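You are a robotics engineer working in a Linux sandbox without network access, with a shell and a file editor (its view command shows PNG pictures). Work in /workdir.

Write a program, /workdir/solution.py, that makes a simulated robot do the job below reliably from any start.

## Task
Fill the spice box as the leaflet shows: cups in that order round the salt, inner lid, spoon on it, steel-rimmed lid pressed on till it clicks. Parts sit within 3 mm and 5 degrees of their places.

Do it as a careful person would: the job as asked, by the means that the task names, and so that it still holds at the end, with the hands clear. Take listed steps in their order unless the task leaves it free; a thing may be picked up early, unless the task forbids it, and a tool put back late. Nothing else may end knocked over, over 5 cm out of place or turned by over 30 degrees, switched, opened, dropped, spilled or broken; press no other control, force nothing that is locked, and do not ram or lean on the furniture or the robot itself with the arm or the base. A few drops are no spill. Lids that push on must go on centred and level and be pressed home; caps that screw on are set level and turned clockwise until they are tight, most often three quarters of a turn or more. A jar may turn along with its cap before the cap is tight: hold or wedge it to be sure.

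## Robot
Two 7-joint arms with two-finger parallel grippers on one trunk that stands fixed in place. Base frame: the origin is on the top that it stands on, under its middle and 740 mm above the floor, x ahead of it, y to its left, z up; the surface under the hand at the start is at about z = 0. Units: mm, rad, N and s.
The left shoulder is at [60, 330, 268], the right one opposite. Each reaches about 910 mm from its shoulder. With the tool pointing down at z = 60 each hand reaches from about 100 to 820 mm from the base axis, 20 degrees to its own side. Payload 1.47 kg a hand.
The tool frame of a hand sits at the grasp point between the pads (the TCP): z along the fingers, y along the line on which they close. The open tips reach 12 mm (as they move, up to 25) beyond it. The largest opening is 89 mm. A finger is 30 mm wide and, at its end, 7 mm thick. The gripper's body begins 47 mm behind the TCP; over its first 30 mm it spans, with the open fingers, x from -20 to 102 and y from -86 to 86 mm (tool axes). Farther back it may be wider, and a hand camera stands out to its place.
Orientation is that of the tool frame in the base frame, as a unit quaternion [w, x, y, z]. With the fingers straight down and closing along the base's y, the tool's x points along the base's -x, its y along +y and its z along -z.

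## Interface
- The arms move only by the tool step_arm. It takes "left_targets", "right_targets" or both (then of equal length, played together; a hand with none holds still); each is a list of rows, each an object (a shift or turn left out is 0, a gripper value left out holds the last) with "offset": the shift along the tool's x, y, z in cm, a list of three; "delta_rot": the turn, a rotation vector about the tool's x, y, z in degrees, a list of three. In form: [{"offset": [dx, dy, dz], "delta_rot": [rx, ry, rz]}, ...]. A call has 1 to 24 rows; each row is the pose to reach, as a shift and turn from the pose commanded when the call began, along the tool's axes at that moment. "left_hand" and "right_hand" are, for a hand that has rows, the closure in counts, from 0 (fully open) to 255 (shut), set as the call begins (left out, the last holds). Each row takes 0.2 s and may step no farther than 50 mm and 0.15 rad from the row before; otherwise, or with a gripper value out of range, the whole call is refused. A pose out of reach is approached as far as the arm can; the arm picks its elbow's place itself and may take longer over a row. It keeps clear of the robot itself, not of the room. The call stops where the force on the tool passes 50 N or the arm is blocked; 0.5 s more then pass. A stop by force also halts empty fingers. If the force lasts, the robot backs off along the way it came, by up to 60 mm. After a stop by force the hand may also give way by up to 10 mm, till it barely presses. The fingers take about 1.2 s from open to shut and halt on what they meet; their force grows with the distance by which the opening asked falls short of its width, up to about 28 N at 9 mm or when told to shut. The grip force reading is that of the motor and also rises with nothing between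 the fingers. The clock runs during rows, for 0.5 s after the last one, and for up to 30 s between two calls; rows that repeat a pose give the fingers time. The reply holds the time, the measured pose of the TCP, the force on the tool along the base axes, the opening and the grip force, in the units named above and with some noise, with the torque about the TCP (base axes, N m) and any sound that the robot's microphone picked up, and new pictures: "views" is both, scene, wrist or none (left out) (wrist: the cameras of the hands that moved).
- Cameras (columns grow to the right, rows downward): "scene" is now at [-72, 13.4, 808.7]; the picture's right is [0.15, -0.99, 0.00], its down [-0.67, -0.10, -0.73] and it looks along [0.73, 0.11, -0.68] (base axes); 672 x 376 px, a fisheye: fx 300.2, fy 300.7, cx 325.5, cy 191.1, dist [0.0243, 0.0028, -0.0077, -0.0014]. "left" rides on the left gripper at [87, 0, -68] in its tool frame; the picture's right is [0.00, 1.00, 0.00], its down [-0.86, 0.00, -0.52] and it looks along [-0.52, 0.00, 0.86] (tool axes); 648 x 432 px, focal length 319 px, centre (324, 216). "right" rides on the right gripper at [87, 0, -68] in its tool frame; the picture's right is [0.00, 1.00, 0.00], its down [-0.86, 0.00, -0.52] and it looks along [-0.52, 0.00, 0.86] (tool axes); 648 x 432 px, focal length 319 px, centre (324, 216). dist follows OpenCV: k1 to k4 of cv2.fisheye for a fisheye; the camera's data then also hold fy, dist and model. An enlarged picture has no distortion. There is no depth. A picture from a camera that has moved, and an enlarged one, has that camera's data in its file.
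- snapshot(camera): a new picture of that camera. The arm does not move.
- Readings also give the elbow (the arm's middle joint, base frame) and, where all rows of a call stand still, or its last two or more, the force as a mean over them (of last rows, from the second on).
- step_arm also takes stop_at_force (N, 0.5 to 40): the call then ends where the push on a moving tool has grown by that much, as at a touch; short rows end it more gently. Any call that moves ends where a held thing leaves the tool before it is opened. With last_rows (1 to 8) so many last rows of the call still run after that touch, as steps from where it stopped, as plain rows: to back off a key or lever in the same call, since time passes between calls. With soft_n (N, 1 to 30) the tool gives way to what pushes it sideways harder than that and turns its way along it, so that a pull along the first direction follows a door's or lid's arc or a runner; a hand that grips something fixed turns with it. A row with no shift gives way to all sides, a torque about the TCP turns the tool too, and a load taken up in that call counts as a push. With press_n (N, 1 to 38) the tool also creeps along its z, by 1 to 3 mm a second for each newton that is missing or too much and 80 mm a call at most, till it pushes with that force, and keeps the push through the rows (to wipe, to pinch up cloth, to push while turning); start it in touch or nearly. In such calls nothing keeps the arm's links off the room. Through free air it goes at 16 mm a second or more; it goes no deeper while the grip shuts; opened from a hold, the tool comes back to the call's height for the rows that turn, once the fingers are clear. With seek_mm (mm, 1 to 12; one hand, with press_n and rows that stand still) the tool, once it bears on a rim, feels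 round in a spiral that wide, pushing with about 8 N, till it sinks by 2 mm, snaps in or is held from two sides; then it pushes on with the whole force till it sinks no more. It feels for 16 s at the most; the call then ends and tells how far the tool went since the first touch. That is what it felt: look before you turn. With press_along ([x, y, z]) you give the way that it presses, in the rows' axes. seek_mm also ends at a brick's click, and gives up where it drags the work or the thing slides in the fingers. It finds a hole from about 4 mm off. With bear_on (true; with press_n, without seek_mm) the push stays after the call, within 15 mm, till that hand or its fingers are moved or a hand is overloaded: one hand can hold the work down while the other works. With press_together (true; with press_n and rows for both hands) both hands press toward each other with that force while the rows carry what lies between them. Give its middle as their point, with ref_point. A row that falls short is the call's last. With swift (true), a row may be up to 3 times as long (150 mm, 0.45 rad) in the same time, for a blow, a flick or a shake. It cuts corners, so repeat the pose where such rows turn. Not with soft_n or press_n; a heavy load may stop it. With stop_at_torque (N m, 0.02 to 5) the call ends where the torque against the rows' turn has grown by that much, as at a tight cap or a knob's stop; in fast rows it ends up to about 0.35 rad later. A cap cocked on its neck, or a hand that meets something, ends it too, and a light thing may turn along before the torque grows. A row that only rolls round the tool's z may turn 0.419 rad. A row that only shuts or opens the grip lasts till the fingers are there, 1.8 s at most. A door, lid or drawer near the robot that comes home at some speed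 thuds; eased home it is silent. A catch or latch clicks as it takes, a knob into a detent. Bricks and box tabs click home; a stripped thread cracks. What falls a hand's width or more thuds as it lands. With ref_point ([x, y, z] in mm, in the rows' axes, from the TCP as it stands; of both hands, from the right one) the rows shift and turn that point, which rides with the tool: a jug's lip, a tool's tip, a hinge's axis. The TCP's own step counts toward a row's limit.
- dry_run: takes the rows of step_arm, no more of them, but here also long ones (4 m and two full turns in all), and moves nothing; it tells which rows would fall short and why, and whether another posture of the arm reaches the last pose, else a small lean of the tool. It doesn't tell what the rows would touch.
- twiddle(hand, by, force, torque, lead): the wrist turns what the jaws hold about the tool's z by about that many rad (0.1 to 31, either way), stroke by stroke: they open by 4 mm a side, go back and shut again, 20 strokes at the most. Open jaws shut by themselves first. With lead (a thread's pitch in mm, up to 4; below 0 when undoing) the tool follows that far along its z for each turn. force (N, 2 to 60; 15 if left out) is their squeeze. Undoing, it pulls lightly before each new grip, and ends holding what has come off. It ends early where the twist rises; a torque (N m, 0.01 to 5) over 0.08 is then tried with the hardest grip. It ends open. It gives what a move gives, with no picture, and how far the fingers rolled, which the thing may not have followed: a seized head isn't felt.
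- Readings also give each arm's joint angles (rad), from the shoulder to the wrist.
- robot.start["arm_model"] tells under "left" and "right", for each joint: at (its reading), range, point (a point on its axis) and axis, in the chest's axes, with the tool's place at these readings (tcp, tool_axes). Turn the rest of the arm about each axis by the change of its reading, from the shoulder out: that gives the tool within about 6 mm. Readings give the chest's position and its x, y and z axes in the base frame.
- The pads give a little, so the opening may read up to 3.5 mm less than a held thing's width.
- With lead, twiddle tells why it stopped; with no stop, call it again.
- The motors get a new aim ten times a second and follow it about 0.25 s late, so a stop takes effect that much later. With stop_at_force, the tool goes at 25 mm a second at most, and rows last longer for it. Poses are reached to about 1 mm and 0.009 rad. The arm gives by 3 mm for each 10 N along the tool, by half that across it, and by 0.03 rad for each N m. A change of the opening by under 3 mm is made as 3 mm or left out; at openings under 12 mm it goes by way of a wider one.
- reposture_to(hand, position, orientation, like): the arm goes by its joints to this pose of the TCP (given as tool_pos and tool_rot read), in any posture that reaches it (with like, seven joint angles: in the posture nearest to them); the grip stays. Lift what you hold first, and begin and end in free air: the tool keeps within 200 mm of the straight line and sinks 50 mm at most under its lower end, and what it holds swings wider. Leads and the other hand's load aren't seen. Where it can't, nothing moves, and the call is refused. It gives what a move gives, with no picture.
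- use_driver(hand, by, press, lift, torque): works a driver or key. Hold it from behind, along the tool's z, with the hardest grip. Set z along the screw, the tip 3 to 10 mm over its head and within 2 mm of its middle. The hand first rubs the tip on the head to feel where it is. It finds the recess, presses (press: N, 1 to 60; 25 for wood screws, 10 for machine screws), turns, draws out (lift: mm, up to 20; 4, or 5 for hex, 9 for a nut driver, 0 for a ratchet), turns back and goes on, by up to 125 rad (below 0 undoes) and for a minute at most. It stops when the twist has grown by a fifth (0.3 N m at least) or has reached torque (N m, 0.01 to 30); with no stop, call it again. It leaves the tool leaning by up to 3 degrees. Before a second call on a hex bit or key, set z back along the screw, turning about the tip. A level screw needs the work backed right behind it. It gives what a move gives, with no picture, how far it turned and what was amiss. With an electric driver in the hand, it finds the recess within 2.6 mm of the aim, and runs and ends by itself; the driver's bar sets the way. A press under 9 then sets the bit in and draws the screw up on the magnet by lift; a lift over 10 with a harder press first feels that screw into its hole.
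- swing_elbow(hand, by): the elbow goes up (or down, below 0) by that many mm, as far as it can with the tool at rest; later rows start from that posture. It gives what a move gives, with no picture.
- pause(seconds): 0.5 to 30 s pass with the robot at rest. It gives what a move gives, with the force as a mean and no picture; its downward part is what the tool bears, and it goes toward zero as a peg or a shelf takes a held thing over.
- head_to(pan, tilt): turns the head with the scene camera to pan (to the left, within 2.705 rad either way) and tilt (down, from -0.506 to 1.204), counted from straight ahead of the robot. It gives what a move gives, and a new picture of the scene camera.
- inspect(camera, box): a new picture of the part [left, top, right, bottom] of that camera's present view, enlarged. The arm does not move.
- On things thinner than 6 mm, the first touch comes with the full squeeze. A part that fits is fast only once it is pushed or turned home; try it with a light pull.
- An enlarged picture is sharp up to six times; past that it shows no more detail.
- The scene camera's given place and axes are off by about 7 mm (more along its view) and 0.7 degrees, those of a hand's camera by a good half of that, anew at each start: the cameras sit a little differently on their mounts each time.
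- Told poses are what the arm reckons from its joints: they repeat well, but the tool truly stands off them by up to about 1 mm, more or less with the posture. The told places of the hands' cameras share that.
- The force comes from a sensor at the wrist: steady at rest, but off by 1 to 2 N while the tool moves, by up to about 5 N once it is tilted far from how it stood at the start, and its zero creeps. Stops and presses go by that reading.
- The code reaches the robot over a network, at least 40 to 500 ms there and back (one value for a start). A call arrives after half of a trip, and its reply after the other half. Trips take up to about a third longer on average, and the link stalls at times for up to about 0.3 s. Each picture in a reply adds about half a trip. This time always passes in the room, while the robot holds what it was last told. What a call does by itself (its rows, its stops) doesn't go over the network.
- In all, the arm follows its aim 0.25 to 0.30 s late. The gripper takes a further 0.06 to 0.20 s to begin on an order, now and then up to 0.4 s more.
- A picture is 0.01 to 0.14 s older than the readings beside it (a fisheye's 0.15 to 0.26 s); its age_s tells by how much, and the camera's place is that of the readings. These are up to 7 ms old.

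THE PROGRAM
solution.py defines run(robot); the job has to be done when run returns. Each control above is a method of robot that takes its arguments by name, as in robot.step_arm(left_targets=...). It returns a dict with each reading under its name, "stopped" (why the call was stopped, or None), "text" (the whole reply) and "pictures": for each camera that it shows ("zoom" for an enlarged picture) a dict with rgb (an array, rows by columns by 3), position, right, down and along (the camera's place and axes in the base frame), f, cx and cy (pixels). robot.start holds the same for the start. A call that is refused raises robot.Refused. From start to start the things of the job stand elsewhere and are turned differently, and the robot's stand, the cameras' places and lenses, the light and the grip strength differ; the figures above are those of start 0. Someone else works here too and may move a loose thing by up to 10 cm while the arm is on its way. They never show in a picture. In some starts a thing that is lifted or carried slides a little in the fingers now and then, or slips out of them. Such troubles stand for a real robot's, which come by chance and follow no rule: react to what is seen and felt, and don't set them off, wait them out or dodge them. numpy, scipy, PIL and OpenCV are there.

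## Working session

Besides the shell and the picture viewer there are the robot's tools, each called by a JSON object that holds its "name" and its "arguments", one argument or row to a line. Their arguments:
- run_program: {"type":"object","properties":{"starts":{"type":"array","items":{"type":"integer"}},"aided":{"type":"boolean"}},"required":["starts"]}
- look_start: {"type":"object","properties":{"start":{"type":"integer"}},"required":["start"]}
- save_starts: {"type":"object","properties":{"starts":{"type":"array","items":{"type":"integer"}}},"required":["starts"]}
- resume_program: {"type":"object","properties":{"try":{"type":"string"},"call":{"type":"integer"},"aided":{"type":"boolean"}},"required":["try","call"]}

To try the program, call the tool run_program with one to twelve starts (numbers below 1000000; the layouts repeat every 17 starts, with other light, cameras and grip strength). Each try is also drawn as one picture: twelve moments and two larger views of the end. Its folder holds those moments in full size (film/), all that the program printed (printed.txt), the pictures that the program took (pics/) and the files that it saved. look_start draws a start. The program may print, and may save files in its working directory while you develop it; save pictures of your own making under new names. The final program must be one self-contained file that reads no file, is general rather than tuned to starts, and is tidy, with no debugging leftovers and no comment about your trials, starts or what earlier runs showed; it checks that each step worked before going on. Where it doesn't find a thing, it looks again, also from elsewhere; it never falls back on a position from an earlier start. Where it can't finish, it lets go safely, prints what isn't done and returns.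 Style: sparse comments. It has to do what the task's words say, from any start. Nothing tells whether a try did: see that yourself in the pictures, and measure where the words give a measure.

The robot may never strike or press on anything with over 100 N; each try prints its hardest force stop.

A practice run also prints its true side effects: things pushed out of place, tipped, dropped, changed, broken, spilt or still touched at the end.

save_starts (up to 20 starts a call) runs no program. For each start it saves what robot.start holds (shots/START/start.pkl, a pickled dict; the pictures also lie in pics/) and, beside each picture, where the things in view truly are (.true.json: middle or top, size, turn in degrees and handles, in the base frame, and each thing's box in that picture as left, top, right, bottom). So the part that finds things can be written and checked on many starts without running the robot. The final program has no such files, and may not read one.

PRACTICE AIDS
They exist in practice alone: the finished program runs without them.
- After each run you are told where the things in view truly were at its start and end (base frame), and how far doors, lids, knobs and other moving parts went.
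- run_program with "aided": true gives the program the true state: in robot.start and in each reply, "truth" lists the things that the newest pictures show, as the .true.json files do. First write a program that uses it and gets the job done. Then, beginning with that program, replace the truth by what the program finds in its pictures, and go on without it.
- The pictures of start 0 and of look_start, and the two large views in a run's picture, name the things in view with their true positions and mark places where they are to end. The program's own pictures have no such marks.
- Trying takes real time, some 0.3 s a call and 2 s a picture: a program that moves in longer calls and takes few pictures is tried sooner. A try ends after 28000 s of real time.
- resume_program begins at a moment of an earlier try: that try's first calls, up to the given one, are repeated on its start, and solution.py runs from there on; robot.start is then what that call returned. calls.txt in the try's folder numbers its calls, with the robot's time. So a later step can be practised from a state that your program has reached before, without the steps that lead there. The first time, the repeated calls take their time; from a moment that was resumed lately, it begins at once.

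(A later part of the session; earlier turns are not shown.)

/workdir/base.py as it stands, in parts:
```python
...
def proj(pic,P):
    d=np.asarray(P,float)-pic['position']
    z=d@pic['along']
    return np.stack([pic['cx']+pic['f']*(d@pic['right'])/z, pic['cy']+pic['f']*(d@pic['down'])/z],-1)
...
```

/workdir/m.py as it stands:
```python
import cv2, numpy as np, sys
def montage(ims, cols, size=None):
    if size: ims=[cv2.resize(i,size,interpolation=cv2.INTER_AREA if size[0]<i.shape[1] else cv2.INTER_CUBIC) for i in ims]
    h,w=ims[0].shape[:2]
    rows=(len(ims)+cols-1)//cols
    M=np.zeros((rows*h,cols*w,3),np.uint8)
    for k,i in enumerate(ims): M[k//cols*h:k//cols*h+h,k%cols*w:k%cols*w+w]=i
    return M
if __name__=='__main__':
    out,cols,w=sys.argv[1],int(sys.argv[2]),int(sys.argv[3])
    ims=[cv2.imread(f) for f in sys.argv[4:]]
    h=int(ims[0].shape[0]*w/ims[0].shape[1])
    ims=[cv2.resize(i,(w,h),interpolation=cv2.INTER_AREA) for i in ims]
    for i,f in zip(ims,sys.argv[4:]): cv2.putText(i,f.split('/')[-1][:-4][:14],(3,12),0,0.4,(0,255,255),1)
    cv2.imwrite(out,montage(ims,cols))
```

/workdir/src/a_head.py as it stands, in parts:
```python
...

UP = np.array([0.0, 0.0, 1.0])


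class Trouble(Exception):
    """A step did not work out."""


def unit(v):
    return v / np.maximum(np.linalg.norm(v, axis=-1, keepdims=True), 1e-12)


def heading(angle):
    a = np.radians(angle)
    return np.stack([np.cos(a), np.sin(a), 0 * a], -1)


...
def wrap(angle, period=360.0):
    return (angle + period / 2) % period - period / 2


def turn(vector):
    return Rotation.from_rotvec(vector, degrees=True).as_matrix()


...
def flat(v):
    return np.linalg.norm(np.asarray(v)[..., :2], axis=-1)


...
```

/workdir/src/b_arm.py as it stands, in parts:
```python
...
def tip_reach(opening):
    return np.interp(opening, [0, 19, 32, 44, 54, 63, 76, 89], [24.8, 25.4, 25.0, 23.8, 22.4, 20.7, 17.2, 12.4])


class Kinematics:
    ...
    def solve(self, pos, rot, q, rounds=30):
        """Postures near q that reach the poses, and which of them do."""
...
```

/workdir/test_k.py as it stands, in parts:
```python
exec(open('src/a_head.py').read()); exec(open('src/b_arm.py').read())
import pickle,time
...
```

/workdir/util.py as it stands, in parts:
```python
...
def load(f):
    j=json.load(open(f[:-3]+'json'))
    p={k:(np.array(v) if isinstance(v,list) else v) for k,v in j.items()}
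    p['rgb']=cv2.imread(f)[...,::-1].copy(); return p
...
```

```bash
cd /workdir
python3 - <<'E'
import pickle,cv2,glob
from m import montage
d=pickle.load(open('runs/009_start16/data.pkl','rb'))
cv2.imwrite('v.png',montage([p['rgb'][...,::-1] for _,_,p in d['survey']],2))
E
```

```text
(no output)
```

View /workdir/v.png

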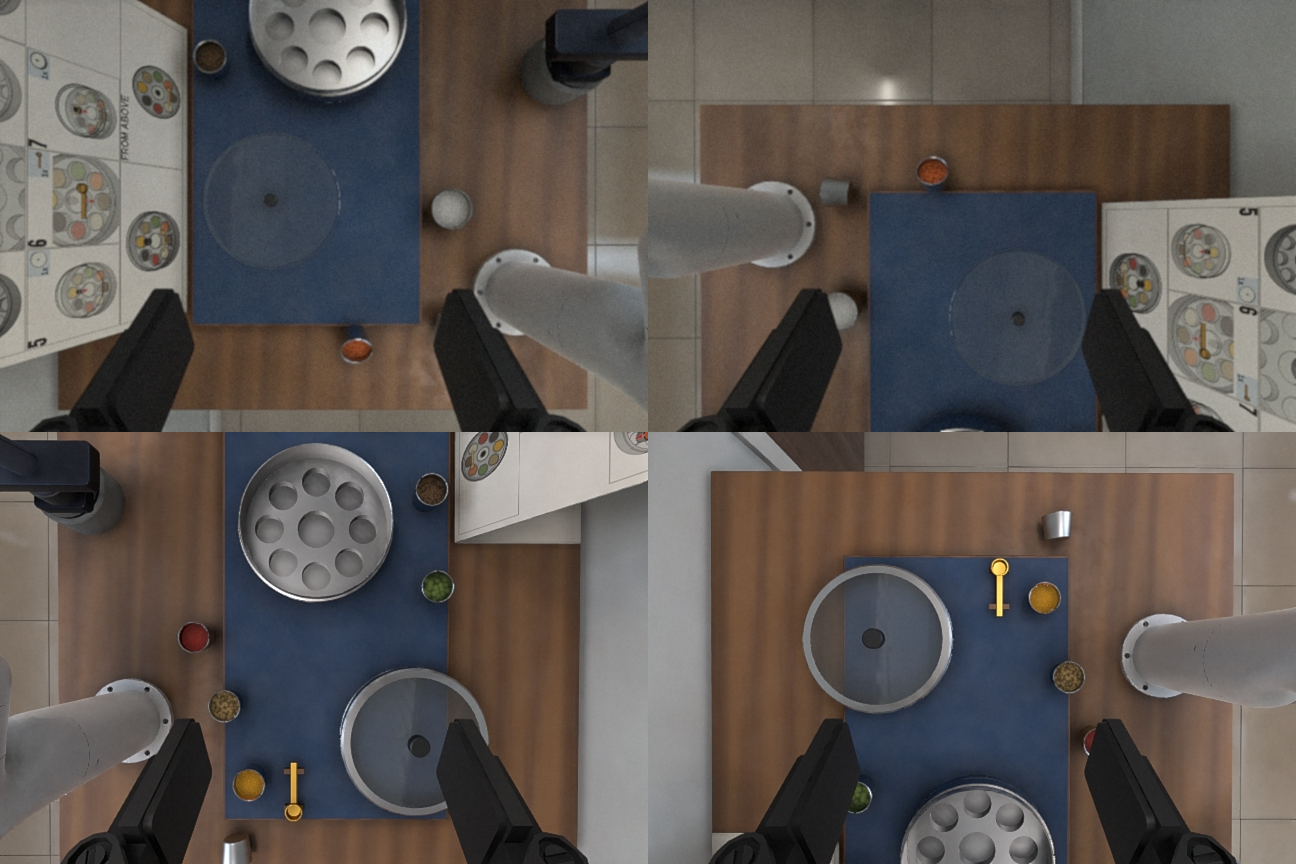

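```bash
cd /workdir; python3 - <<'E'
import pickle,cv2,glob,numpy as np
from m import montage
names=['salt','urad','chilli','mustard','turmeric','coriander','cardamom','red lentil','cumin']
ims=[]
for s in (16,33,50,1,2,3,4,12,15):
    d=pickle.load(open(glob.glob(f'runs/0??_start{s}/data.pkl')[0],'rb'))
    for n in names:
        z=[p for h,m,p in d['cups'] if m.startswith(n)]
        ims.append(z[0]['rgb'][46:386,154:494,::-1].copy() if z else np.zeros((340,340,3),'u1'))
cv2.imwrite('v.png',montage(ims,9,(150,150)))
E
```

```text
(no output)
```

View /workdir/v.png

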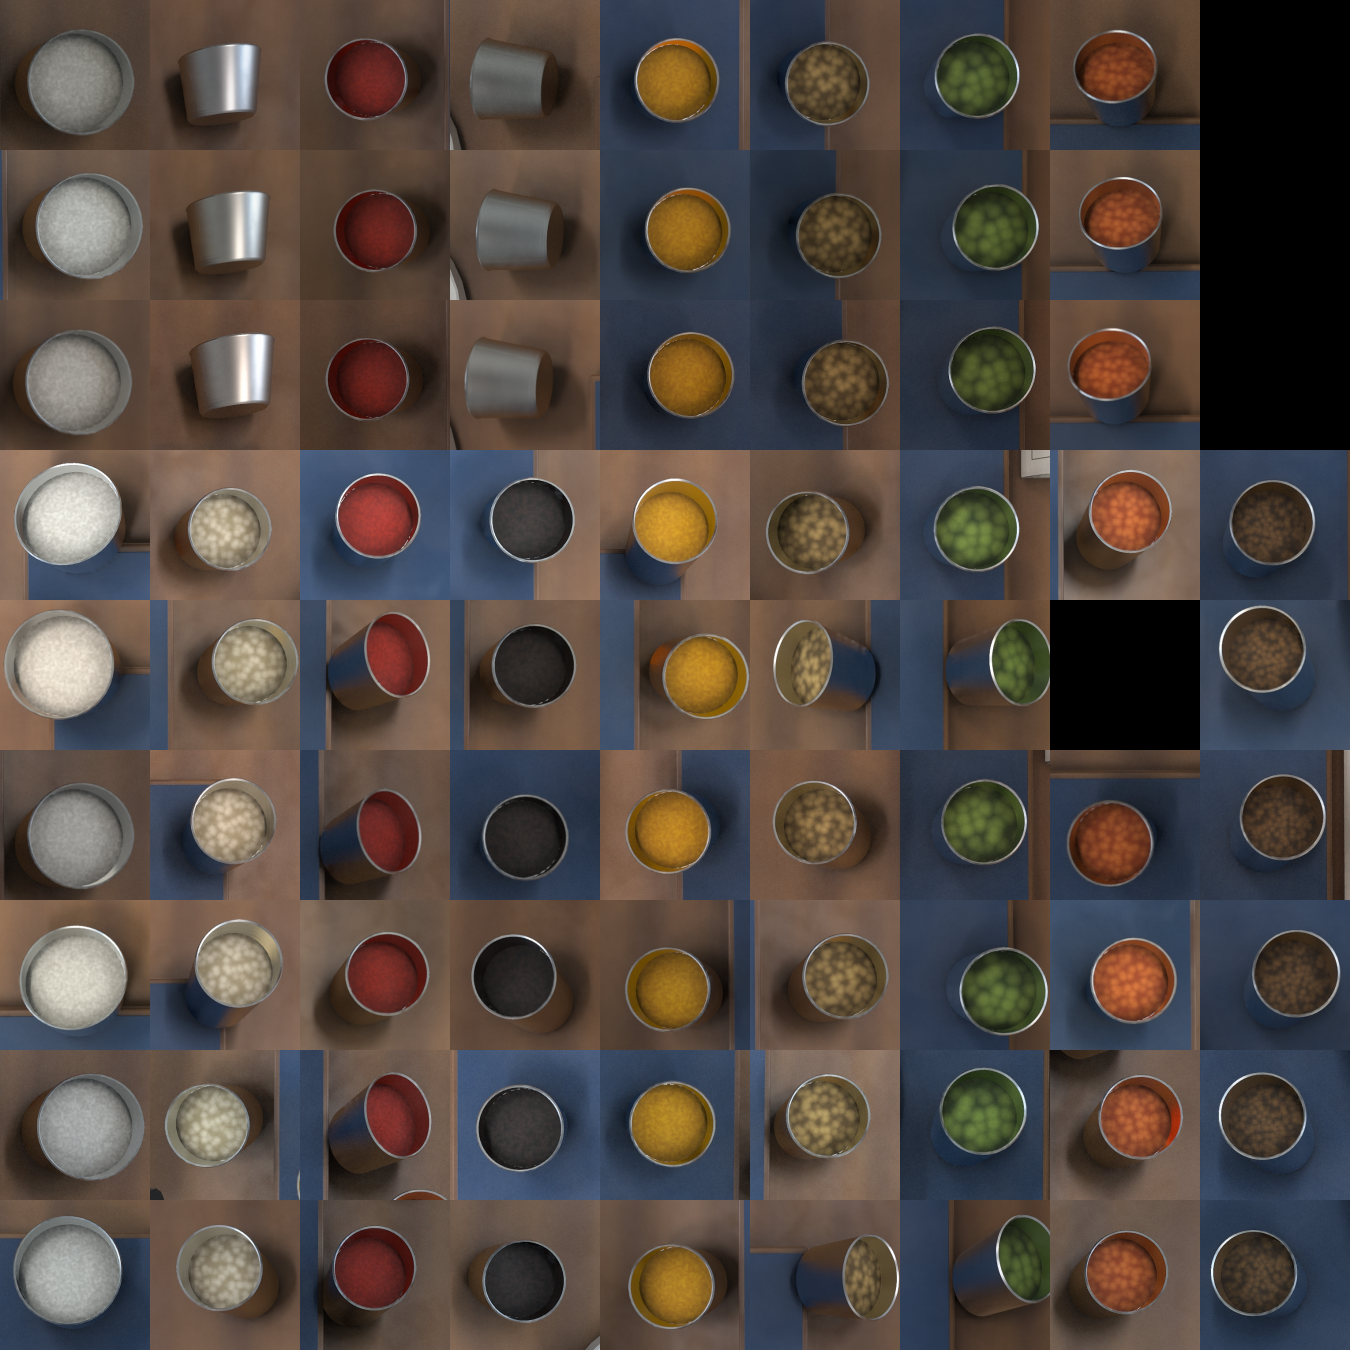

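```bash
cd /workdir
cat > src/c_view.py <<'E'


# ---------------------------------------------------------------- pictures

def ring(centre, radius, axis=UP, count=48):
    """Points of a circle and their outward directions."""
    u = unit(np.cross(axis, [0.6, 0.8, 0] if abs(axis[2]) > 0.5 else UP))
    a = np.linspace(0, 2 * np.pi, count, endpoint=False)[:, None]
    out = np.cos(a) * u + np.sin(a) * np.cross(axis, u)
    return centre + radius * out, out


def circle(centre, radius, axis=UP, count=48):
    """A curve: points and tangents, side by side."""
    points, out = ring(centre, radius, axis, count)
    return np.hstack([points, np.cross(axis, out)])


def segment(a, b, count):
    return np.hstack([np.linspace(a, b, count + 2)[1:-1], np.tile(unit(b - a), (count, 1))])


def sample(image, uv, order=1):
    if image.ndim == 3:
        return np.stack([sample(image[..., c], uv, order) for c in range(image.shape[2])], -1)
    return map_coordinates(image, [uv[..., 1], uv[..., 0]], order=order, mode='constant')


def edge_field(image, blur):
    """Direction of the local edges as a doubled angle, of length near 1 wherever there is an edge."""
    image = cv2.GaussianBlur(np.sqrt(image + 4), (0, 0), blur)
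    gy, gx = np.gradient(image, axis=(0, 1))
    parts = np.dstack([(gx * gx - gy * gy).sum(2), (2 * gx * gy).sum(2), (gx * gx + gy * gy).sum(2)])
    parts = cv2.GaussianBlur(parts, (0, 0), blur)
    return parts[..., :2] / (parts[..., 2:] + 0.03 / blur ** 2)


class View:
    """A hand camera's picture; `mount` is the hand's running estimate of its camera's mounting error."""

    def __init__(self, picture, mount, solids=()):
        self.rgb = picture['rgb'].astype(np.float32)
        self.smooth = cv2.GaussianBlur(self.rgb, (0, 0), 0.7)
        self.size = np.array(self.rgb.shape[1::-1])
        self.f = picture['f']
        self.middle = np.array([picture['cx'], picture['cy']]) - 0.5
        self.told = np.array(picture['position'], float)
        self.told_axes = np.column_stack([picture[k] for k in ('right', 'down', 'along')])
        self.mount = mount
        self.clear = np.zeros(self.rgb.shape[:2], np.uint8)
        self.clear[2:-2, 2:-2] = 1
        for solid in solids:
            self.hide(solid)

    @property
    def eye(self):
        return self.told + self.told_axes @ self.mount[:3]

    @property
    def axes(self):
        return self.told_axes @ turn(self.mount[3:])

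    def project(self, points):
        d = (points - self.eye) @ self.axes
        return self.middle + self.f * d[..., :2] / np.maximum(d[..., 2:], 1)

    def ray(self, uv):
        uv = (np.asarray(uv) - self.middle) / self.f
        return np.concatenate([uv, np.ones_like(uv[..., :1])], -1) @ self.axes.T

    def onto(self, points, z):
        """Where the lines of sight through the points meet the level z."""
        d = points - self.eye
        return self.eye + d * (z - self.eye[2]) / d[..., 2:]

    def scale(self, point):
        return self.f / ((point - self.eye) @ self.axes[:, 2])

    def hide(self, solid):
        solid = solid[(solid - self.eye) @ self.axes[:, 2] > 15]
        if len(solid) > 2:
            cv2.fillConvexPoly(self.clear, cv2.convexHull(self.project(solid).astype(np.int32)), 0)

    def shows(self, points):
        return sample(self.clear, self.project(points), 0) > 0

    def across(self, curve):
        """A curve's pixels and the unit normals there (outward for a circle that faces the camera)."""
        uv = self.project(curve[:, :3])
        along = unit(self.project(curve[:, :3] + 0.1 * curve[:, 3:]) - uv)
        return uv, along[:, ::-1] * [-1, 1]


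class Plan:
    """A view redrawn as a map at the level z, rows along y and columns along x."""

    def __init__(self, view, z, middle, half, cell, blur=1.0):
        self.view, self.z, self.cell = view, z, cell
        self.origin = np.asarray(middle)[:2] - half
        size = (2 * np.broadcast_to(half, 2) / cell).astype(int) + 1
        self.grid = self.place(np.stack(np.meshgrid(*map(np.arange, size)), -1))
        uv = view.project(self.grid).astype(np.float32)
        shrink = abs(view.scale(np.r_[middle[:2], z])) * cell
        image = cv2.GaussianBlur(view.rgb, (0, 0), min(0.4 * shrink, 6)) if shrink > 1.5 else view.rgb
        self.rgb = cv2.remap(image, uv, None, cv2.INTER_LINEAR, borderMode=cv2.BORDER_REPLICATE)
        self.clear = cv2.remap(view.clear, uv, None, cv2.INTER_NEAREST).astype(np.float32)
        self.field = edge_field(self.rgb, blur) * self.clear[..., None]

    def place(self, index):
        xy = self.origin + np.asarray(index) * self.cell
        return np.concatenate([xy, np.full_like(xy[..., :1], self.z, float)], -1)

    def match(self, curve, anchor, least=0.7):
        """How well the curve follows edges when its anchor is moved to each cell."""
        at = self.view.onto(curve[:, :3], self.z)[:, :2]
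        along = unit(self.view.onto(curve[:, :3] + 0.1 * curve[:, 3:], self.z)[:, :2] - at)
        index = np.rint((at - anchor[:2]) / self.cell).astype(int)
        reach = min(abs(index).max(), 400)
        index = np.clip(index, -reach, reach) + reach
        kernel = np.zeros((2 * reach + 1, 2 * reach + 1, 3), np.float32)
        weights = np.c_[along[:, 1] ** 2 - along[:, 0] ** 2, -2 * along.prod(1), np.ones(len(at))]
        np.add.at(kernel, (index[:, 1], index[:, 0]), weights / len(at))
        c, s, seen = (cv2.filter2D(layer, -1, kernel[..., k], borderType=cv2.BORDER_CONSTANT)
                      for k, layer in enumerate((self.field[..., 0], self.field[..., 1], self.clear)))
        return (c + s) / np.maximum(seen, least)

    def mean(self, layer, radius):
        n = int(radius / self.cell)
        disc = (np.hypot(*np.mgrid[-n:n + 1, -n:n + 1]) <= n + 0.3).astype(np.float32)
        seen = cv2.filter2D(self.clear, -1, disc, borderType=cv2.BORDER_CONSTANT)
        total = cv2.filter2D((layer * self.clear).astype(np.float32), -1, disc, borderType=cv2.BORDER_CONSTANT)
        return total / np.maximum(seen, 0.5 * disc.sum())

    def best(self, score):
        row, column = np.unravel_index(score.argmax(), score.shape)
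        return score[row, column], self.grid[row, column]

    def peaks(self, score, least, apart):
        top = (score >= maximum_filter(score, int(2 * apart / self.cell) + 1)) & (score > least)
        return self.grid[top][np.argsort(-score[top])]


def find_edges(view, curve, kind, reach):
    """Searches `reach` mm to both sides of a curve.

    kind 0: any step; -1 or 1: darker or brighter outward; between 0 and 1: a pale line of that half width."""
    uv, normal = view.across(curve)
    scale = view.scale(curve[:, :3])
    width = np.maximum(reach * scale, 1.6)
    steps = np.linspace(-1, 1, 33)
    offsets = width[:, None] * steps

    def slope(shift):
        at = uv[:, None] + (offsets + shift)[..., None] * normal[:, None]
        gap = np.maximum(0.6, width / 20)[:, None, None] * normal[:, None]
        return np.sqrt(sample(view.smooth, at + gap) + 4) - np.sqrt(sample(view.smooth, at - gap) + 4)

    line = (kind > 0) & (kind < 1)
    half = np.where(line, np.maximum(kind * scale, 0.9), 0)[:, None]
    outer = slope(half)
    response = np.where((kind == 0)[:, None], np.sqrt((outer ** 2).mean(2)), outer.mean(2) * kind[:, None])
    if line.any():
        response[line] = ((slope(-half) - outer) @ [0.2, 0.35, 0.45])[line]
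    response = gaussian_filter1d(response, 0.8, axis=1)
    rows = np.arange(len(uv))
    k = (response * (1 - 0.3 * steps ** 2)).argmax(1)
    inside = (k > 0) & (k < len(steps) - 1)
    k = np.clip(k, 1, len(steps) - 2)
    a, b, c = (response[rows, k + i] for i in (-1, 0, 1))
    offset = (steps[k] + np.clip((a - c) / np.minimum(a - 2 * b + c, -1e-6) / 2, -1, 1) / 16) * width
    return uv + offset[:, None] * normal, normal / scale[:, None], inside & (b > 0.12)


def fit(views, model, start, spread, reaches, prior=None):
    """Moves a model's parameters till its curves lie on the edges in the views.

    model(x, view) gives the curve, the kind of each edge and which points face the camera.
    Returns the parameters and, for each view, which points agree and which were in sight."""
    x = np.array(start, float)
    prior = x.copy() if prior is None else prior
    for reach in reaches:
        found = []
        for view in views:
            curve, kind, facing = model(x, view)
            sight = facing & view.shows(curve[:, :3])
            uv, normal, good = find_edges(view, curve, np.broadcast_to(kind, len(curve)), reach)
            found.append((uv, normal, good & sight, sight))

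        def gaps(y):
            return [((view.project(model(y, view)[0][:, :3]) - uv) * normal).sum(1) * good
                    for view, (uv, normal, good, _) in zip(views, found)]

        noise = max(0.15, reach / 6)
        for _ in range(4):
            now = np.concatenate(gaps(x))
            jac = np.array([np.concatenate(gaps(x + 0.01 * e)) - now for e in np.eye(len(x))]).T / 0.01
            weighted = jac.T / (noise ** 2 + now ** 2) / 4
            stiff = 1 / np.square(spread)
            x = x - np.linalg.solve(weighted @ jac + np.diag(stiff), weighted @ now + stiff * (x - prior))
    slack = [np.maximum(0.45, 0.7 * np.linalg.norm(normal, axis=1)) for _, normal, _, _ in found]
    return x, [((abs(gap) < s) & f[2], f[3]) for gap, s, f in zip(gaps(x), slack, found)]


def agreement(support, part=slice(None), least=0.35):
    agree, sight = (np.concatenate([s[k][part] for s in support]) for k in (0, 1))
    return agree.sum() / max(sight.sum(), least * len(sight))
E
cat > src/d_things.py <<'E'


# ---------------------------------------------------------------- the box

def wells(box):
    """Middles of the eight wells of the ring and of the salt's, at the tray's level; box is x, y, foot, turn."""
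    out = heading(box[3] + 45 * np.arange(8))
    return np.r_[WELL_RING * out, [[0, 0, 0]]] + box[:3] + TRAY * UP


def box_curves(box, view, filled=()):
    """The rim's far side, the edges of the empty wells and the rims of the cups in the others."""
    eye, top = view.eye, box[:3] + BOX_HEIGHT * UP
    rim = circle(top, BOX_RADIUS, count=144)
    far = np.sum(unit(rim[:, :3] - eye) * unit(rim[:, :3] - top), 1) > 0.08
    curves, kinds = [rim], [np.zeros(144)]
    tops = wells(box) + (SEAT + CUP_HEIGHT - TRAY) * UP
    for k, well in enumerate(wells(box)):
        big = k == 8
        curves.append(circle(tops[k], rim_radius(big), count=32) if k in filled
                      else circle(well, WELL_RADIUS + 6 * big, count=32))
        kinds.append(np.full(32, RIM_HALF if k in filled else 0))
    inner = np.vstack(curves[1:])[:, :3]
    open_to_sky = flat(view.onto(inner, top[2]) - top) < BOX_RADIUS - 3
    for k in filled:
        behind = flat(view.onto(inner, tops[k, 2]) - tops[k]) < rim_radius(k == 8) + 2
        open_to_sky &= ~behind | (np.arange(len(inner)) // 32 == k)
    return np.vstack(curves), np.concatenate(kinds), np.r_[far, open_to_sky]


def fit_box(views, box, filled=(), reach=2.5, lift=0.3):
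    reaches = [r for r in (7, 5, 3.5, 2.5) if r <= reach] + [1.5, 1.0]
    box, support = fit(views, lambda x, view: box_curves(x, view, filled), box, [20, 20, lift, 10], reaches)
    return box, min(agreement(support, slice(144), 0.2), agreement(support, slice(144, None), 0.2))


def find_box(view, filled=(), near=None):
    """The box in a view, as (quality, box); with `near`, its turn is the one closest to that box's."""
    plan = Plan(view, BOARD + BOX_HEIGHT, TABLE_MIDDLE, TABLE_HALF, 2.0)
    anchor = np.r_[TABLE_MIDDLE, plan.z]
    grey = plan.rgb.min(2) / (plan.rgb.max(2) + 1)
    score = plan.match(circle(anchor, BOX_RADIUS, count=240), anchor, 0.5) * plan.mean(grey > 0.68, 90)
    results = [(0, None)]
    for at in plan.peaks(score, 0.2, 60)[:3]:
        tray = Plan(view, BOARD + TRAY, at, 125, 1.0, 1.3)
        guesses = []
        for angle in np.arange(-22.5, 22.5, 2.5) + (0 if near is None else near[3]):
            curve, _, facing = box_curves(np.r_[at[:2], BOARD, angle], view, filled)
            value, place = tray.best(tray.match(curve[facing], at, 0.4) * (flat(tray.grid - at) < 7))
            guesses.append((value, np.r_[place[:2], BOARD, angle]))
        results.append(fit_box([view], max(guesses, key=lambda g: g[0])[1], filled, 3.5, 3.0)[::-1])
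    return max(results, key=lambda r: r[0])


def calibrate(views, box):
    """Fits the camera's mounting error to several views of the empty box."""
    mount = views[0].mount

    def model(x, view):
        mount[:] = x[3:]
        return box_curves(np.r_[x[:2], BOARD, x[2]], view)

    x = np.r_[box[[0, 1, 3]], mount]
    x, support = fit(views, model, x, [20, 20, 10, 4, 4, 4, 0.5, 0.5, 0.5], [7, 6, 5, 3.5, 2.5, 1.5, 1.0, 1.0])
    mount[:] = x[3:]
    return np.r_[x[:2], BOARD, x[2]], min(agreement([s]) for s in support)
E
python3 - <<'E'
s=open('src/a_head.py').read()
s=s.replace('''UP = np.array([0.0, 0.0, 1.0])
''','''UP = np.array([0.0, 0.0, 1.0])
TABLE_MIDDLE, TABLE_HALF = np.array([370.0, 0.0]), np.array([340.0, 720.0])
CAMERA, CAMERA_PITCH = np.array([87.0, 0.0, -68.0]), 31.1

# The parts' sizes; heights count from a part's own foot.
BOARD = 12.0
BOX_RADIUS, BOX_INSIDE, BOX_HEIGHT, TRAY, SEAT = 102.9, 99.7, 50.0, 18.0, 2.0
WELL_RING, WELL_RADIUS = 67.5, 20.8
CUP_HEIGHT, FILL_DEPTH, RIM_HALF = 34.0, 7.0, 0.55
''')
s+='''

def rim_radius(big):
    return 21.1 + 6.0 * big
'''
open('src/a_head.py','w').write(s)
E
cat > dev.py <<'E'
import glob,pickle,time,sys
for _f in sorted(glob.glob('/workdir/src/*.py')): exec(compile(open(_f).read(),_f,'exec'))
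np.set_printoptions(precision=2,suppress=True,linewidth=170)
def datasets(sel=None):
    for f in sorted(glob.glob('/workdir/runs/0[01][09]_start*/data.pkl')):
        s=int(f.split('start')[1].split('/')[0])
        if sel is None or s in sel: yield s,pickle.load(open(f,'rb'))
def finger_solids(pos,rot,opening=88.7):
    out=[]
    for s in (1,-1):
        t=tip_reach(opening)
        for pts in ([[x,s*(opening/2+y),z] for x in (-17,17) for y in (-2,15) for z in (t+1,t-42)],
                    [[x,s*y,z] for x in (-15,15) for y,z in ((opening/2-2,t-36),(opening/2+26,t-36),(opening/2+42,-50),(10,-55))]):
            out.append(pos+np.array(pts)@rot.T)
    return out
E
cat > t1.py <<'E'
from dev import *
for s,d in datasets():
    T=d['truth']['round spice box']; 
    M={h:np.zeros(6) for h in ('left','right')}
    t=time.time()
    V=[View(p,M[h],finger_solids(*pose)) for h,pose,p in d['survey']]
    R=[find_box(v) for v in V]
    q,box=max(R,key=lambda r:r[0])
    print(s,np.array([r[0] for r in R]),box-np.r_[T['centre'][:2],12,wrap(T['yaw'],45)],round(time.time()-t,1))
    for h in M:
        t=time.time()
        C=[View(p,M[h],finger_solids(*pose)) for hh,pose,p in d['calib'] if hh==h]
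        b,q=calibrate(C,box)
        print('    ',h,round(q,2),b-np.r_[T['centre'][:2],12,wrap(T['yaw'],45)],M[h],round(time.time()-t,1))
    d['mount']=M; pickle.dump(M,open(f'mount{s}.pkl','wb'))
E
python3 t1.py
```

```text
13 [0.31 0.18 0.8  0.21] [-1.3   4.16  4.41 -0.76] 5.2
     left 0.83 [ 0.67 -0.34  0.    0.09] [ 0.07 -1.54  3.8   0.07  0.21 -0.09] 0.9
     right 0.84 [ 1.13 -0.08  0.   -0.11] [-0.05  1.15  3.96 -0.28  0.5  -0.49] 0.9
15 [0.85 0.26 0.3  0.11] [ 6.46  1.22 -2.83 -0.22] 5.4
     left 0.75 [ 1.32 -0.07  0.    0.47] [ 3.12 -4.6  -3.52 -0.41  0.37 -0.61] 0.9
     right 0.81 [ 2.   -0.93  0.    0.15] [-5.6  -1.26  9.65  0.18 -0.14  0.01] 0.9
16 [0.31 0.24 0.9  0.24] [-2.14 -1.5  -8.71 -0.07] 5.1
     left 0.75 [-0.33  0.45  0.   -0.16] [ 4.06 -1.88 -1.33  0.33  0.01  0.05] 0.9
     right 0.82 [-0.66  0.54  0.    0.44] [-1.43 -4.67 -9.29 -0.22  0.39 -0.36] 0.9
0 [0.35 0.22 0.79 0.12] [ 0.67  3.7  -3.51  0.61] 5.1
     left 0.75 [ 0.23  0.49  0.   -0.07] [-0.8  -0.57 -3.79  0.07 -0.25  0.01] 0.9
     right 0.75 [ 0.2   0.45  0.   -0.08] [-0.1   3.05 -2.37  0.07 -0.25  0.67] 0.9
1 [0.26 0.1  0.83 0.84] [ 3.4   3.17 -4.76 -0.08] 5.1
     left 0.8 [-0.16  0.99  0.    0.07] [-0.71  5.41 -6.84  0.45  0.28  0.17] 0.9
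     right 0.85 [-0.   -0.47  0.   -0.47] [ 5.44 -0.04 -6.52  0.43 -0.17  0.46] 0.9
11 [0.17 0.08 0.77 0.84] [-2.64  8.56  7.46 -0.24] 5.2
     left 0.85 [-0.94 -0.76  0.   -0.09] [ 2.04  1.34  8.09 -0.03  0.02 -0.14] 0.9
     right 0.2 [-2.49  5.47  0.   -0.34] [ 0.39 -0.16  9.6   0.38 -0.28  0.22] 0.9
12 [0.35 0.26 0.8  0.19] [-2.71  2.85  0.79 -0.34] 5.2
     left 0.83 [ 1.73  1.    0.   -0.25] [-2.24 -0.97  3.49  0.14  0.14  0.25] 0.9
     right 0.83 [ 0.97 -0.34  0.   -0.4 ] [4.05 2.17 0.41 0.01 0.   0.13] 0.9
2 [0.24 0.08 0.82 0.24] [4.1  2.43 7.88 0.17] 5.3
     left 0.81 [-0.27 -0.51  0.    0.12] [ 2.08  5.31 -0.72  0.18  0.15 -0.28] 0.9
     right 0.79 [0.04 0.53 0.   0.15] [-2.42  1.38  8.54 -0.11 -0.23  0.12] 0.9
3 [0.28 0.26 0.87 0.84] [-1.11  0.39 -5.39  0.19] 5.1
     left 0.72 [-0.68 -0.5   0.    1.4 ] [-1.64 -5.35  0.05  0.39  0.96 -1.31] 0.9
     right 0.84 [-0.62  0.65  0.   -0.11] [-0.32 -2.12 -5.38 -0.11  0.05  0.36] 0.9
33 [0.49 0.28 0.85 0.1 ] [ 4.94 -1.71 -4.57 -0.12] 5.0
     left 0.85 [0.58 1.18 0.   0.21] [-0.49 -0.53 -1.1   0.16  0.06  0.49] 0.9
     right 0.82 [ 0.88  0.81  0.   -0.68] [-2.51 -3.82 -4.57 -0.1  -0.25  0.62] 0.9
4 [0.27 0.08 0.77 0.8 ] [-1.87  8.18  6.2   0.44] 5.6
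     left 0.84 [1.05 1.03 0.   0.01] [-1.68 -1.98 -0.91  0.39  0.28  0.28] 1.0
     right 0.21 [-0.34  3.86  0.   -0.32] [-0.73 -1.43  7.79  0.24 -0.11  0.8 ] 1.0
50 [0.24 0.24 0.89 0.14] [ 1.26 -0.27 -1.04  0.31] 5.5
     left 0.77 [-0.24  0.77  0.   -0.24] [ 3.72  0.98 -2.04  0.55  0.14  0.42] 0.9
     right 0.9 [-0.99  0.69  0.   -0.  ] [-0.05 -2.07 -0.62  0.03 -0.42  0.3 ] 1.0
6 [0.18 0.26 0.87 0.38] [9.85 7.7  3.1  0.31] 5.4
     left 0.21 [ 1.3   2.38  0.   -1.74] [-4.39  5.27  4.56  1.17  0.92  2.37] 0.9
     right 0.21 [2.76 5.87 0.   0.72] [ 0.4   3.13  0.87 -0.31 -0.43 -0.53] 0.9
7 [0.21 0.09 0.77 0.46] [-0.14  2.48  6.88  0.04] 5.4
     left 0.7 [-0.41  0.09  0.    1.61] [-2.69 -0.65  1.52  0.28  0.77 -1.36] 0.9
     right 0.8 [ 0.58 -0.07  0.   -0.15] [-0.7   1.19  7.64 -0.08  0.17  0.26] 0.9
9 [0.73 0.65 0.1  0.09] [ 1.99 -1.6   0.1   0.11] 5.1
     left 0.77 [-0.27 -0.03  0.   -0.61] [ 1.98 -0.75 -1.36 -0.22 -0.02  0.66] 0.9
     right 0.85 [-0.88  0.22  0.   -0.37] [ 2.76 -2.27 -1.9   0.64  0.18  0.62] 0.9
```

```bash
cd /workdir; python3 - <<'E'
s=open('src/d_things.py').read()
a=s.index('def find_box'); 
s=s[:a]+'''def find_box(view, filled=(), near=None, levels=(0,)):
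    """The box in a view, as (quality, box). `near` is a former box: the search and the turn keep close to it."""
    middle, half = (TABLE_MIDDLE, TABLE_HALF) if near is None else (near[:2], 240)
    places = []
    for level in levels:
        plan = Plan(view, BOARD + BOX_HEIGHT + level, middle, half, 2.0)
        anchor = np.r_[middle, plan.z]
        score = plan.match(circle(anchor, BOX_RADIUS, count=240), anchor, 0.5)
        score *= np.minimum(1, 2 * plan.mean(plan.rgb.min(2) > 0.62 * plan.rgb.max(2), 90))
        places.append(plan.best(score) + (BOARD + level,))
    value, at, foot = max(places, key=lambda p: p[0])
    if value < 0.2:
        return 0.0, None
    tray = Plan(view, foot + TRAY, at, 125, 1.0, 1.3)
    guesses = []
    for angle in np.arange(-22.5, 22.5, 2.5) + (0 if near is None else near[3]):
        curve, _, facing = box_curves(np.r_[at[:2], foot, angle], view, filled)
        value, place = tray.best(tray.match(curve[facing], at, 0.4) * (flat(tray.grid - at) < 7))
        guesses.append((value, np.r_[place[:2], foot, angle]))
    guess = max(guesses, key=lambda g: g[0])[1]
    return fit_box([view], guess, filled, 3.5, 3.0 if len(levels) > 1 else 0.5)[::-1]


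def calibrate(views, box):
    """Fits a camera's mounting error to several views of the empty box; gives (quality, box)."""
    mount = views[0].mount
    found = [find_box(view, near=box, levels=LEVELS) for view in views]
    marks = [(view, view.project(wells(b))) for view, (quality, b) in zip(views, found) if quality > 0.5]
    if len(marks) < 3:
        return 0.0, box
    start, spread = np.r_[box[[0, 1, 3]], np.zeros(6)], np.array([50, 50, 20, 4, 4, 6, 0.4, 0.4, 0.4])

    def unpack(x):
        mount[:] = x[3:]
        return np.r_[x[:2], BOARD, x[2]]

    def misfit(x):
        places = wells(unpack(x))
        return np.concatenate([(view.project(places) - uv).ravel() / 2 for view, uv in marks] + [(x - start) / spread])

    x = least_squares(misfit, start).x
    x, support = fit([view for view, _ in marks], lambda x, view: box_curves(unpack(x), view), x, spread / 3,
                     [2.5, 1.5, 1.0, 1.0], start)
    return min(agreement([s]) for s in support), unpack(x)
'''
open('src/d_things.py','w').write(s)
s=open('src/a_head.py').read()
s=s.replace("CAMERA, CAMERA_PITCH","LEVELS = (-12, -6, 0, 6, 12)  # apparent heights before a camera is calibrated\nCAMERA, CAMERA_PITCH")
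open('src/a_head.py','w').write(s)
s=open('t1.py').read()
s=s.replace("find_box(v)","find_box(v,levels=(-8,0,8))").replace("b,q=calibrate","q,b=calibrate")
open('t1.py','w').write(s)
E
python3 t1.py
```

```text
13 [0.31 0.05 0.81 0.14] [-1.3   4.08  4.61 -0.76] 2.3
     left 0.82 [ 0.69 -0.33  0.    0.03] [ 0.42 -1.53  3.81  0.07  0.14 -0.04] 1.8
     right 0.83 [ 1.09 -0.03  0.   -0.41] [ 0.89  1.53  3.89 -0.21  0.31 -0.23] 1.8
15 [0.85 0.14 0.09 0.11] [ 6.46  1.27 -2.73 -0.21] 2.4
     left 0.75 [ 1.37 -0.02  0.    0.16] [ 3.67 -3.77 -3.62 -0.26  0.26 -0.32] 1.9
     right 0.81 [ 2.   -0.93  0.    0.14] [-5.43 -1.37  9.64  0.16 -0.18  0.01] 2.0
16 [0.31 0.13 0.9  0.14] [-2.14 -1.5  -8.71 -0.07] 2.5
     left 0.0 [-2.14 -1.5  -8.71 -0.07] [0. 0. 0. 0. 0. 0.] 1.5
     right 0.8 [-0.68  0.57  0.    0.21] [-0.39 -3.9  -9.44 -0.07  0.19 -0.17] 2.0
0 [0.38 0.05 0.85 0.1 ] [ 0.66  3.52 -3.03  0.62] 2.6
     left 0.75 [ 0.23  0.48  0.   -0.03] [-1.12 -0.64 -3.79  0.06 -0.18 -0.01] 2.0
     right 0.75 [0.25 0.41 0.   0.36] [-0.71  2.85 -2.27  0.03 -0.12  0.26] 2.0
1 [0.1  0.1  0.83 0.81] [-4.76 -2.5  -7.35  0.04] 2.6
     left 0.83 [-0.19  1.01  0.    0.11] [-0.16  4.23 -6.68  0.23  0.17  0.11] 2.0
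     right 0.85 [ 0.04 -0.52  0.   -0.17] [ 4.47 -0.87 -6.42  0.27  0.02  0.22] 1.9
11 [0.13 0.03 0.78 0.14] [ 2.1  -7.15  5.93 -0.25] 2.5
     left 0.85 [-0.93 -0.75  0.   -0.16] [ 1.95  1.3   8.09 -0.03  0.03 -0.07] 2.0
     right 0.85 [-0.45  0.06  0.   -0.03] [-0.78 -5.34  6.65  0.38 -0.19 -0.08] 2.0
12 [0.31 0.11 0.8  0.19] [-2.71  2.8   0.89 -0.34] 2.4
     left 0.84 [ 1.71  0.99  0.   -0.16] [-1.94 -1.02  3.46  0.13  0.09  0.15] 1.9
     right 0.83 [ 0.98 -0.35  0.   -0.32] [ 3.69  1.95  0.43 -0.03  0.08  0.06] 1.9
2 [0.31 0.07 0.05 0.06] [ 1.45 -5.83 -1.19 -0.42] 2.4
     left 0.0 [ 1.45 -5.83 -1.19 -0.42] [0. 0. 0. 0. 0. 0.] 1.5
     right 0.79 [0.05 0.52 0.   0.21] [-2.63  1.53  8.51 -0.08 -0.18  0.06] 1.9
3 [0.   0.13 0.86 0.84] [-1.12  0.32 -5.14  0.19] 2.4
     left 0.61 [-0.55 -0.32  0.    0.29] [ 1.14 -5.57  0.15  0.34  0.42 -0.36] 1.8
     right 0.83 [-0.6   0.63  0.    0.07] [-0.17 -1.66 -5.37 -0.02  0.02  0.16] 1.8
33 [0.42 0.06 0.85 0.1 ] [ 4.93 -1.81 -4.34 -0.12] 2.3
     left 0.83 [0.55 1.15 0.   0.43] [-0.44 -0.82 -1.05  0.11  0.05  0.27] 1.8
     right 0.82 [ 0.91  0.76  0.   -0.39] [-3.01 -3.45 -4.65 -0.03 -0.15  0.36] 1.8
4 [0.21 0.1  0.74 0.07] [ 3.79 -7.08  4.3   0.27] 2.4
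     left 0.85 [1.01 1.01 0.   0.16] [-0.83 -2.53 -0.78  0.28  0.11  0.1 ] 1.9
     right 0.83 [1.6  0.45 0.   0.69] [-2.6  -4.38  6.01  0.33  0.07 -0.21] 1.9
50 [0.38 0.06 0.89 0.1 ] [ 1.26 -0.32 -0.91  0.3 ] 2.3
     left 0.0 [ 1.26 -0.32 -0.91  0.3 ] [0. 0. 0. 0. 0. 0.] 1.4
     right 0.88 [-0.95  0.66  0.    0.19] [-0.7  -1.95 -0.59  0.05 -0.29  0.15] 1.8
6 [0.   0.05 0.87 0.38] [9.86 7.66 3.2  0.31] 2.4
     left 0.85 [-0.56  0.16  0.    0.31] [ 1.02 -1.02  8.25  0.09  0.09 -0.06] 1.9
     right 0.79 [-0.39  0.91  0.   -0.18] [-4.93  2.16  0.56 -0.38 -0.61  0.35] 1.8
7 [0.03 0.1  0.77 0.05] [-0.14  2.44  7.03  0.05] 2.4
     left 0.0 [-0.14  2.44  7.03  0.05] [0. 0. 0. 0. 0. 0.] 1.5
     right 0.81 [ 0.59 -0.09  0.   -0.04] [-0.38  1.28  7.63 -0.06  0.11  0.14] 1.8
9 [0.71 0.66 0.1  0.13] [ 1.99 -1.53  0.34  0.1 ] 2.3
     left 0.77 [-0.33 -0.13  0.   -0.18] [ 1.73 -0.17 -1.44 -0.1   0.03  0.25] 1.8
     right 0.86 [-0.84  0.19  0.   -0.1 ] [ 2.76 -3.12 -1.78  0.48  0.18  0.35] 1.9
```

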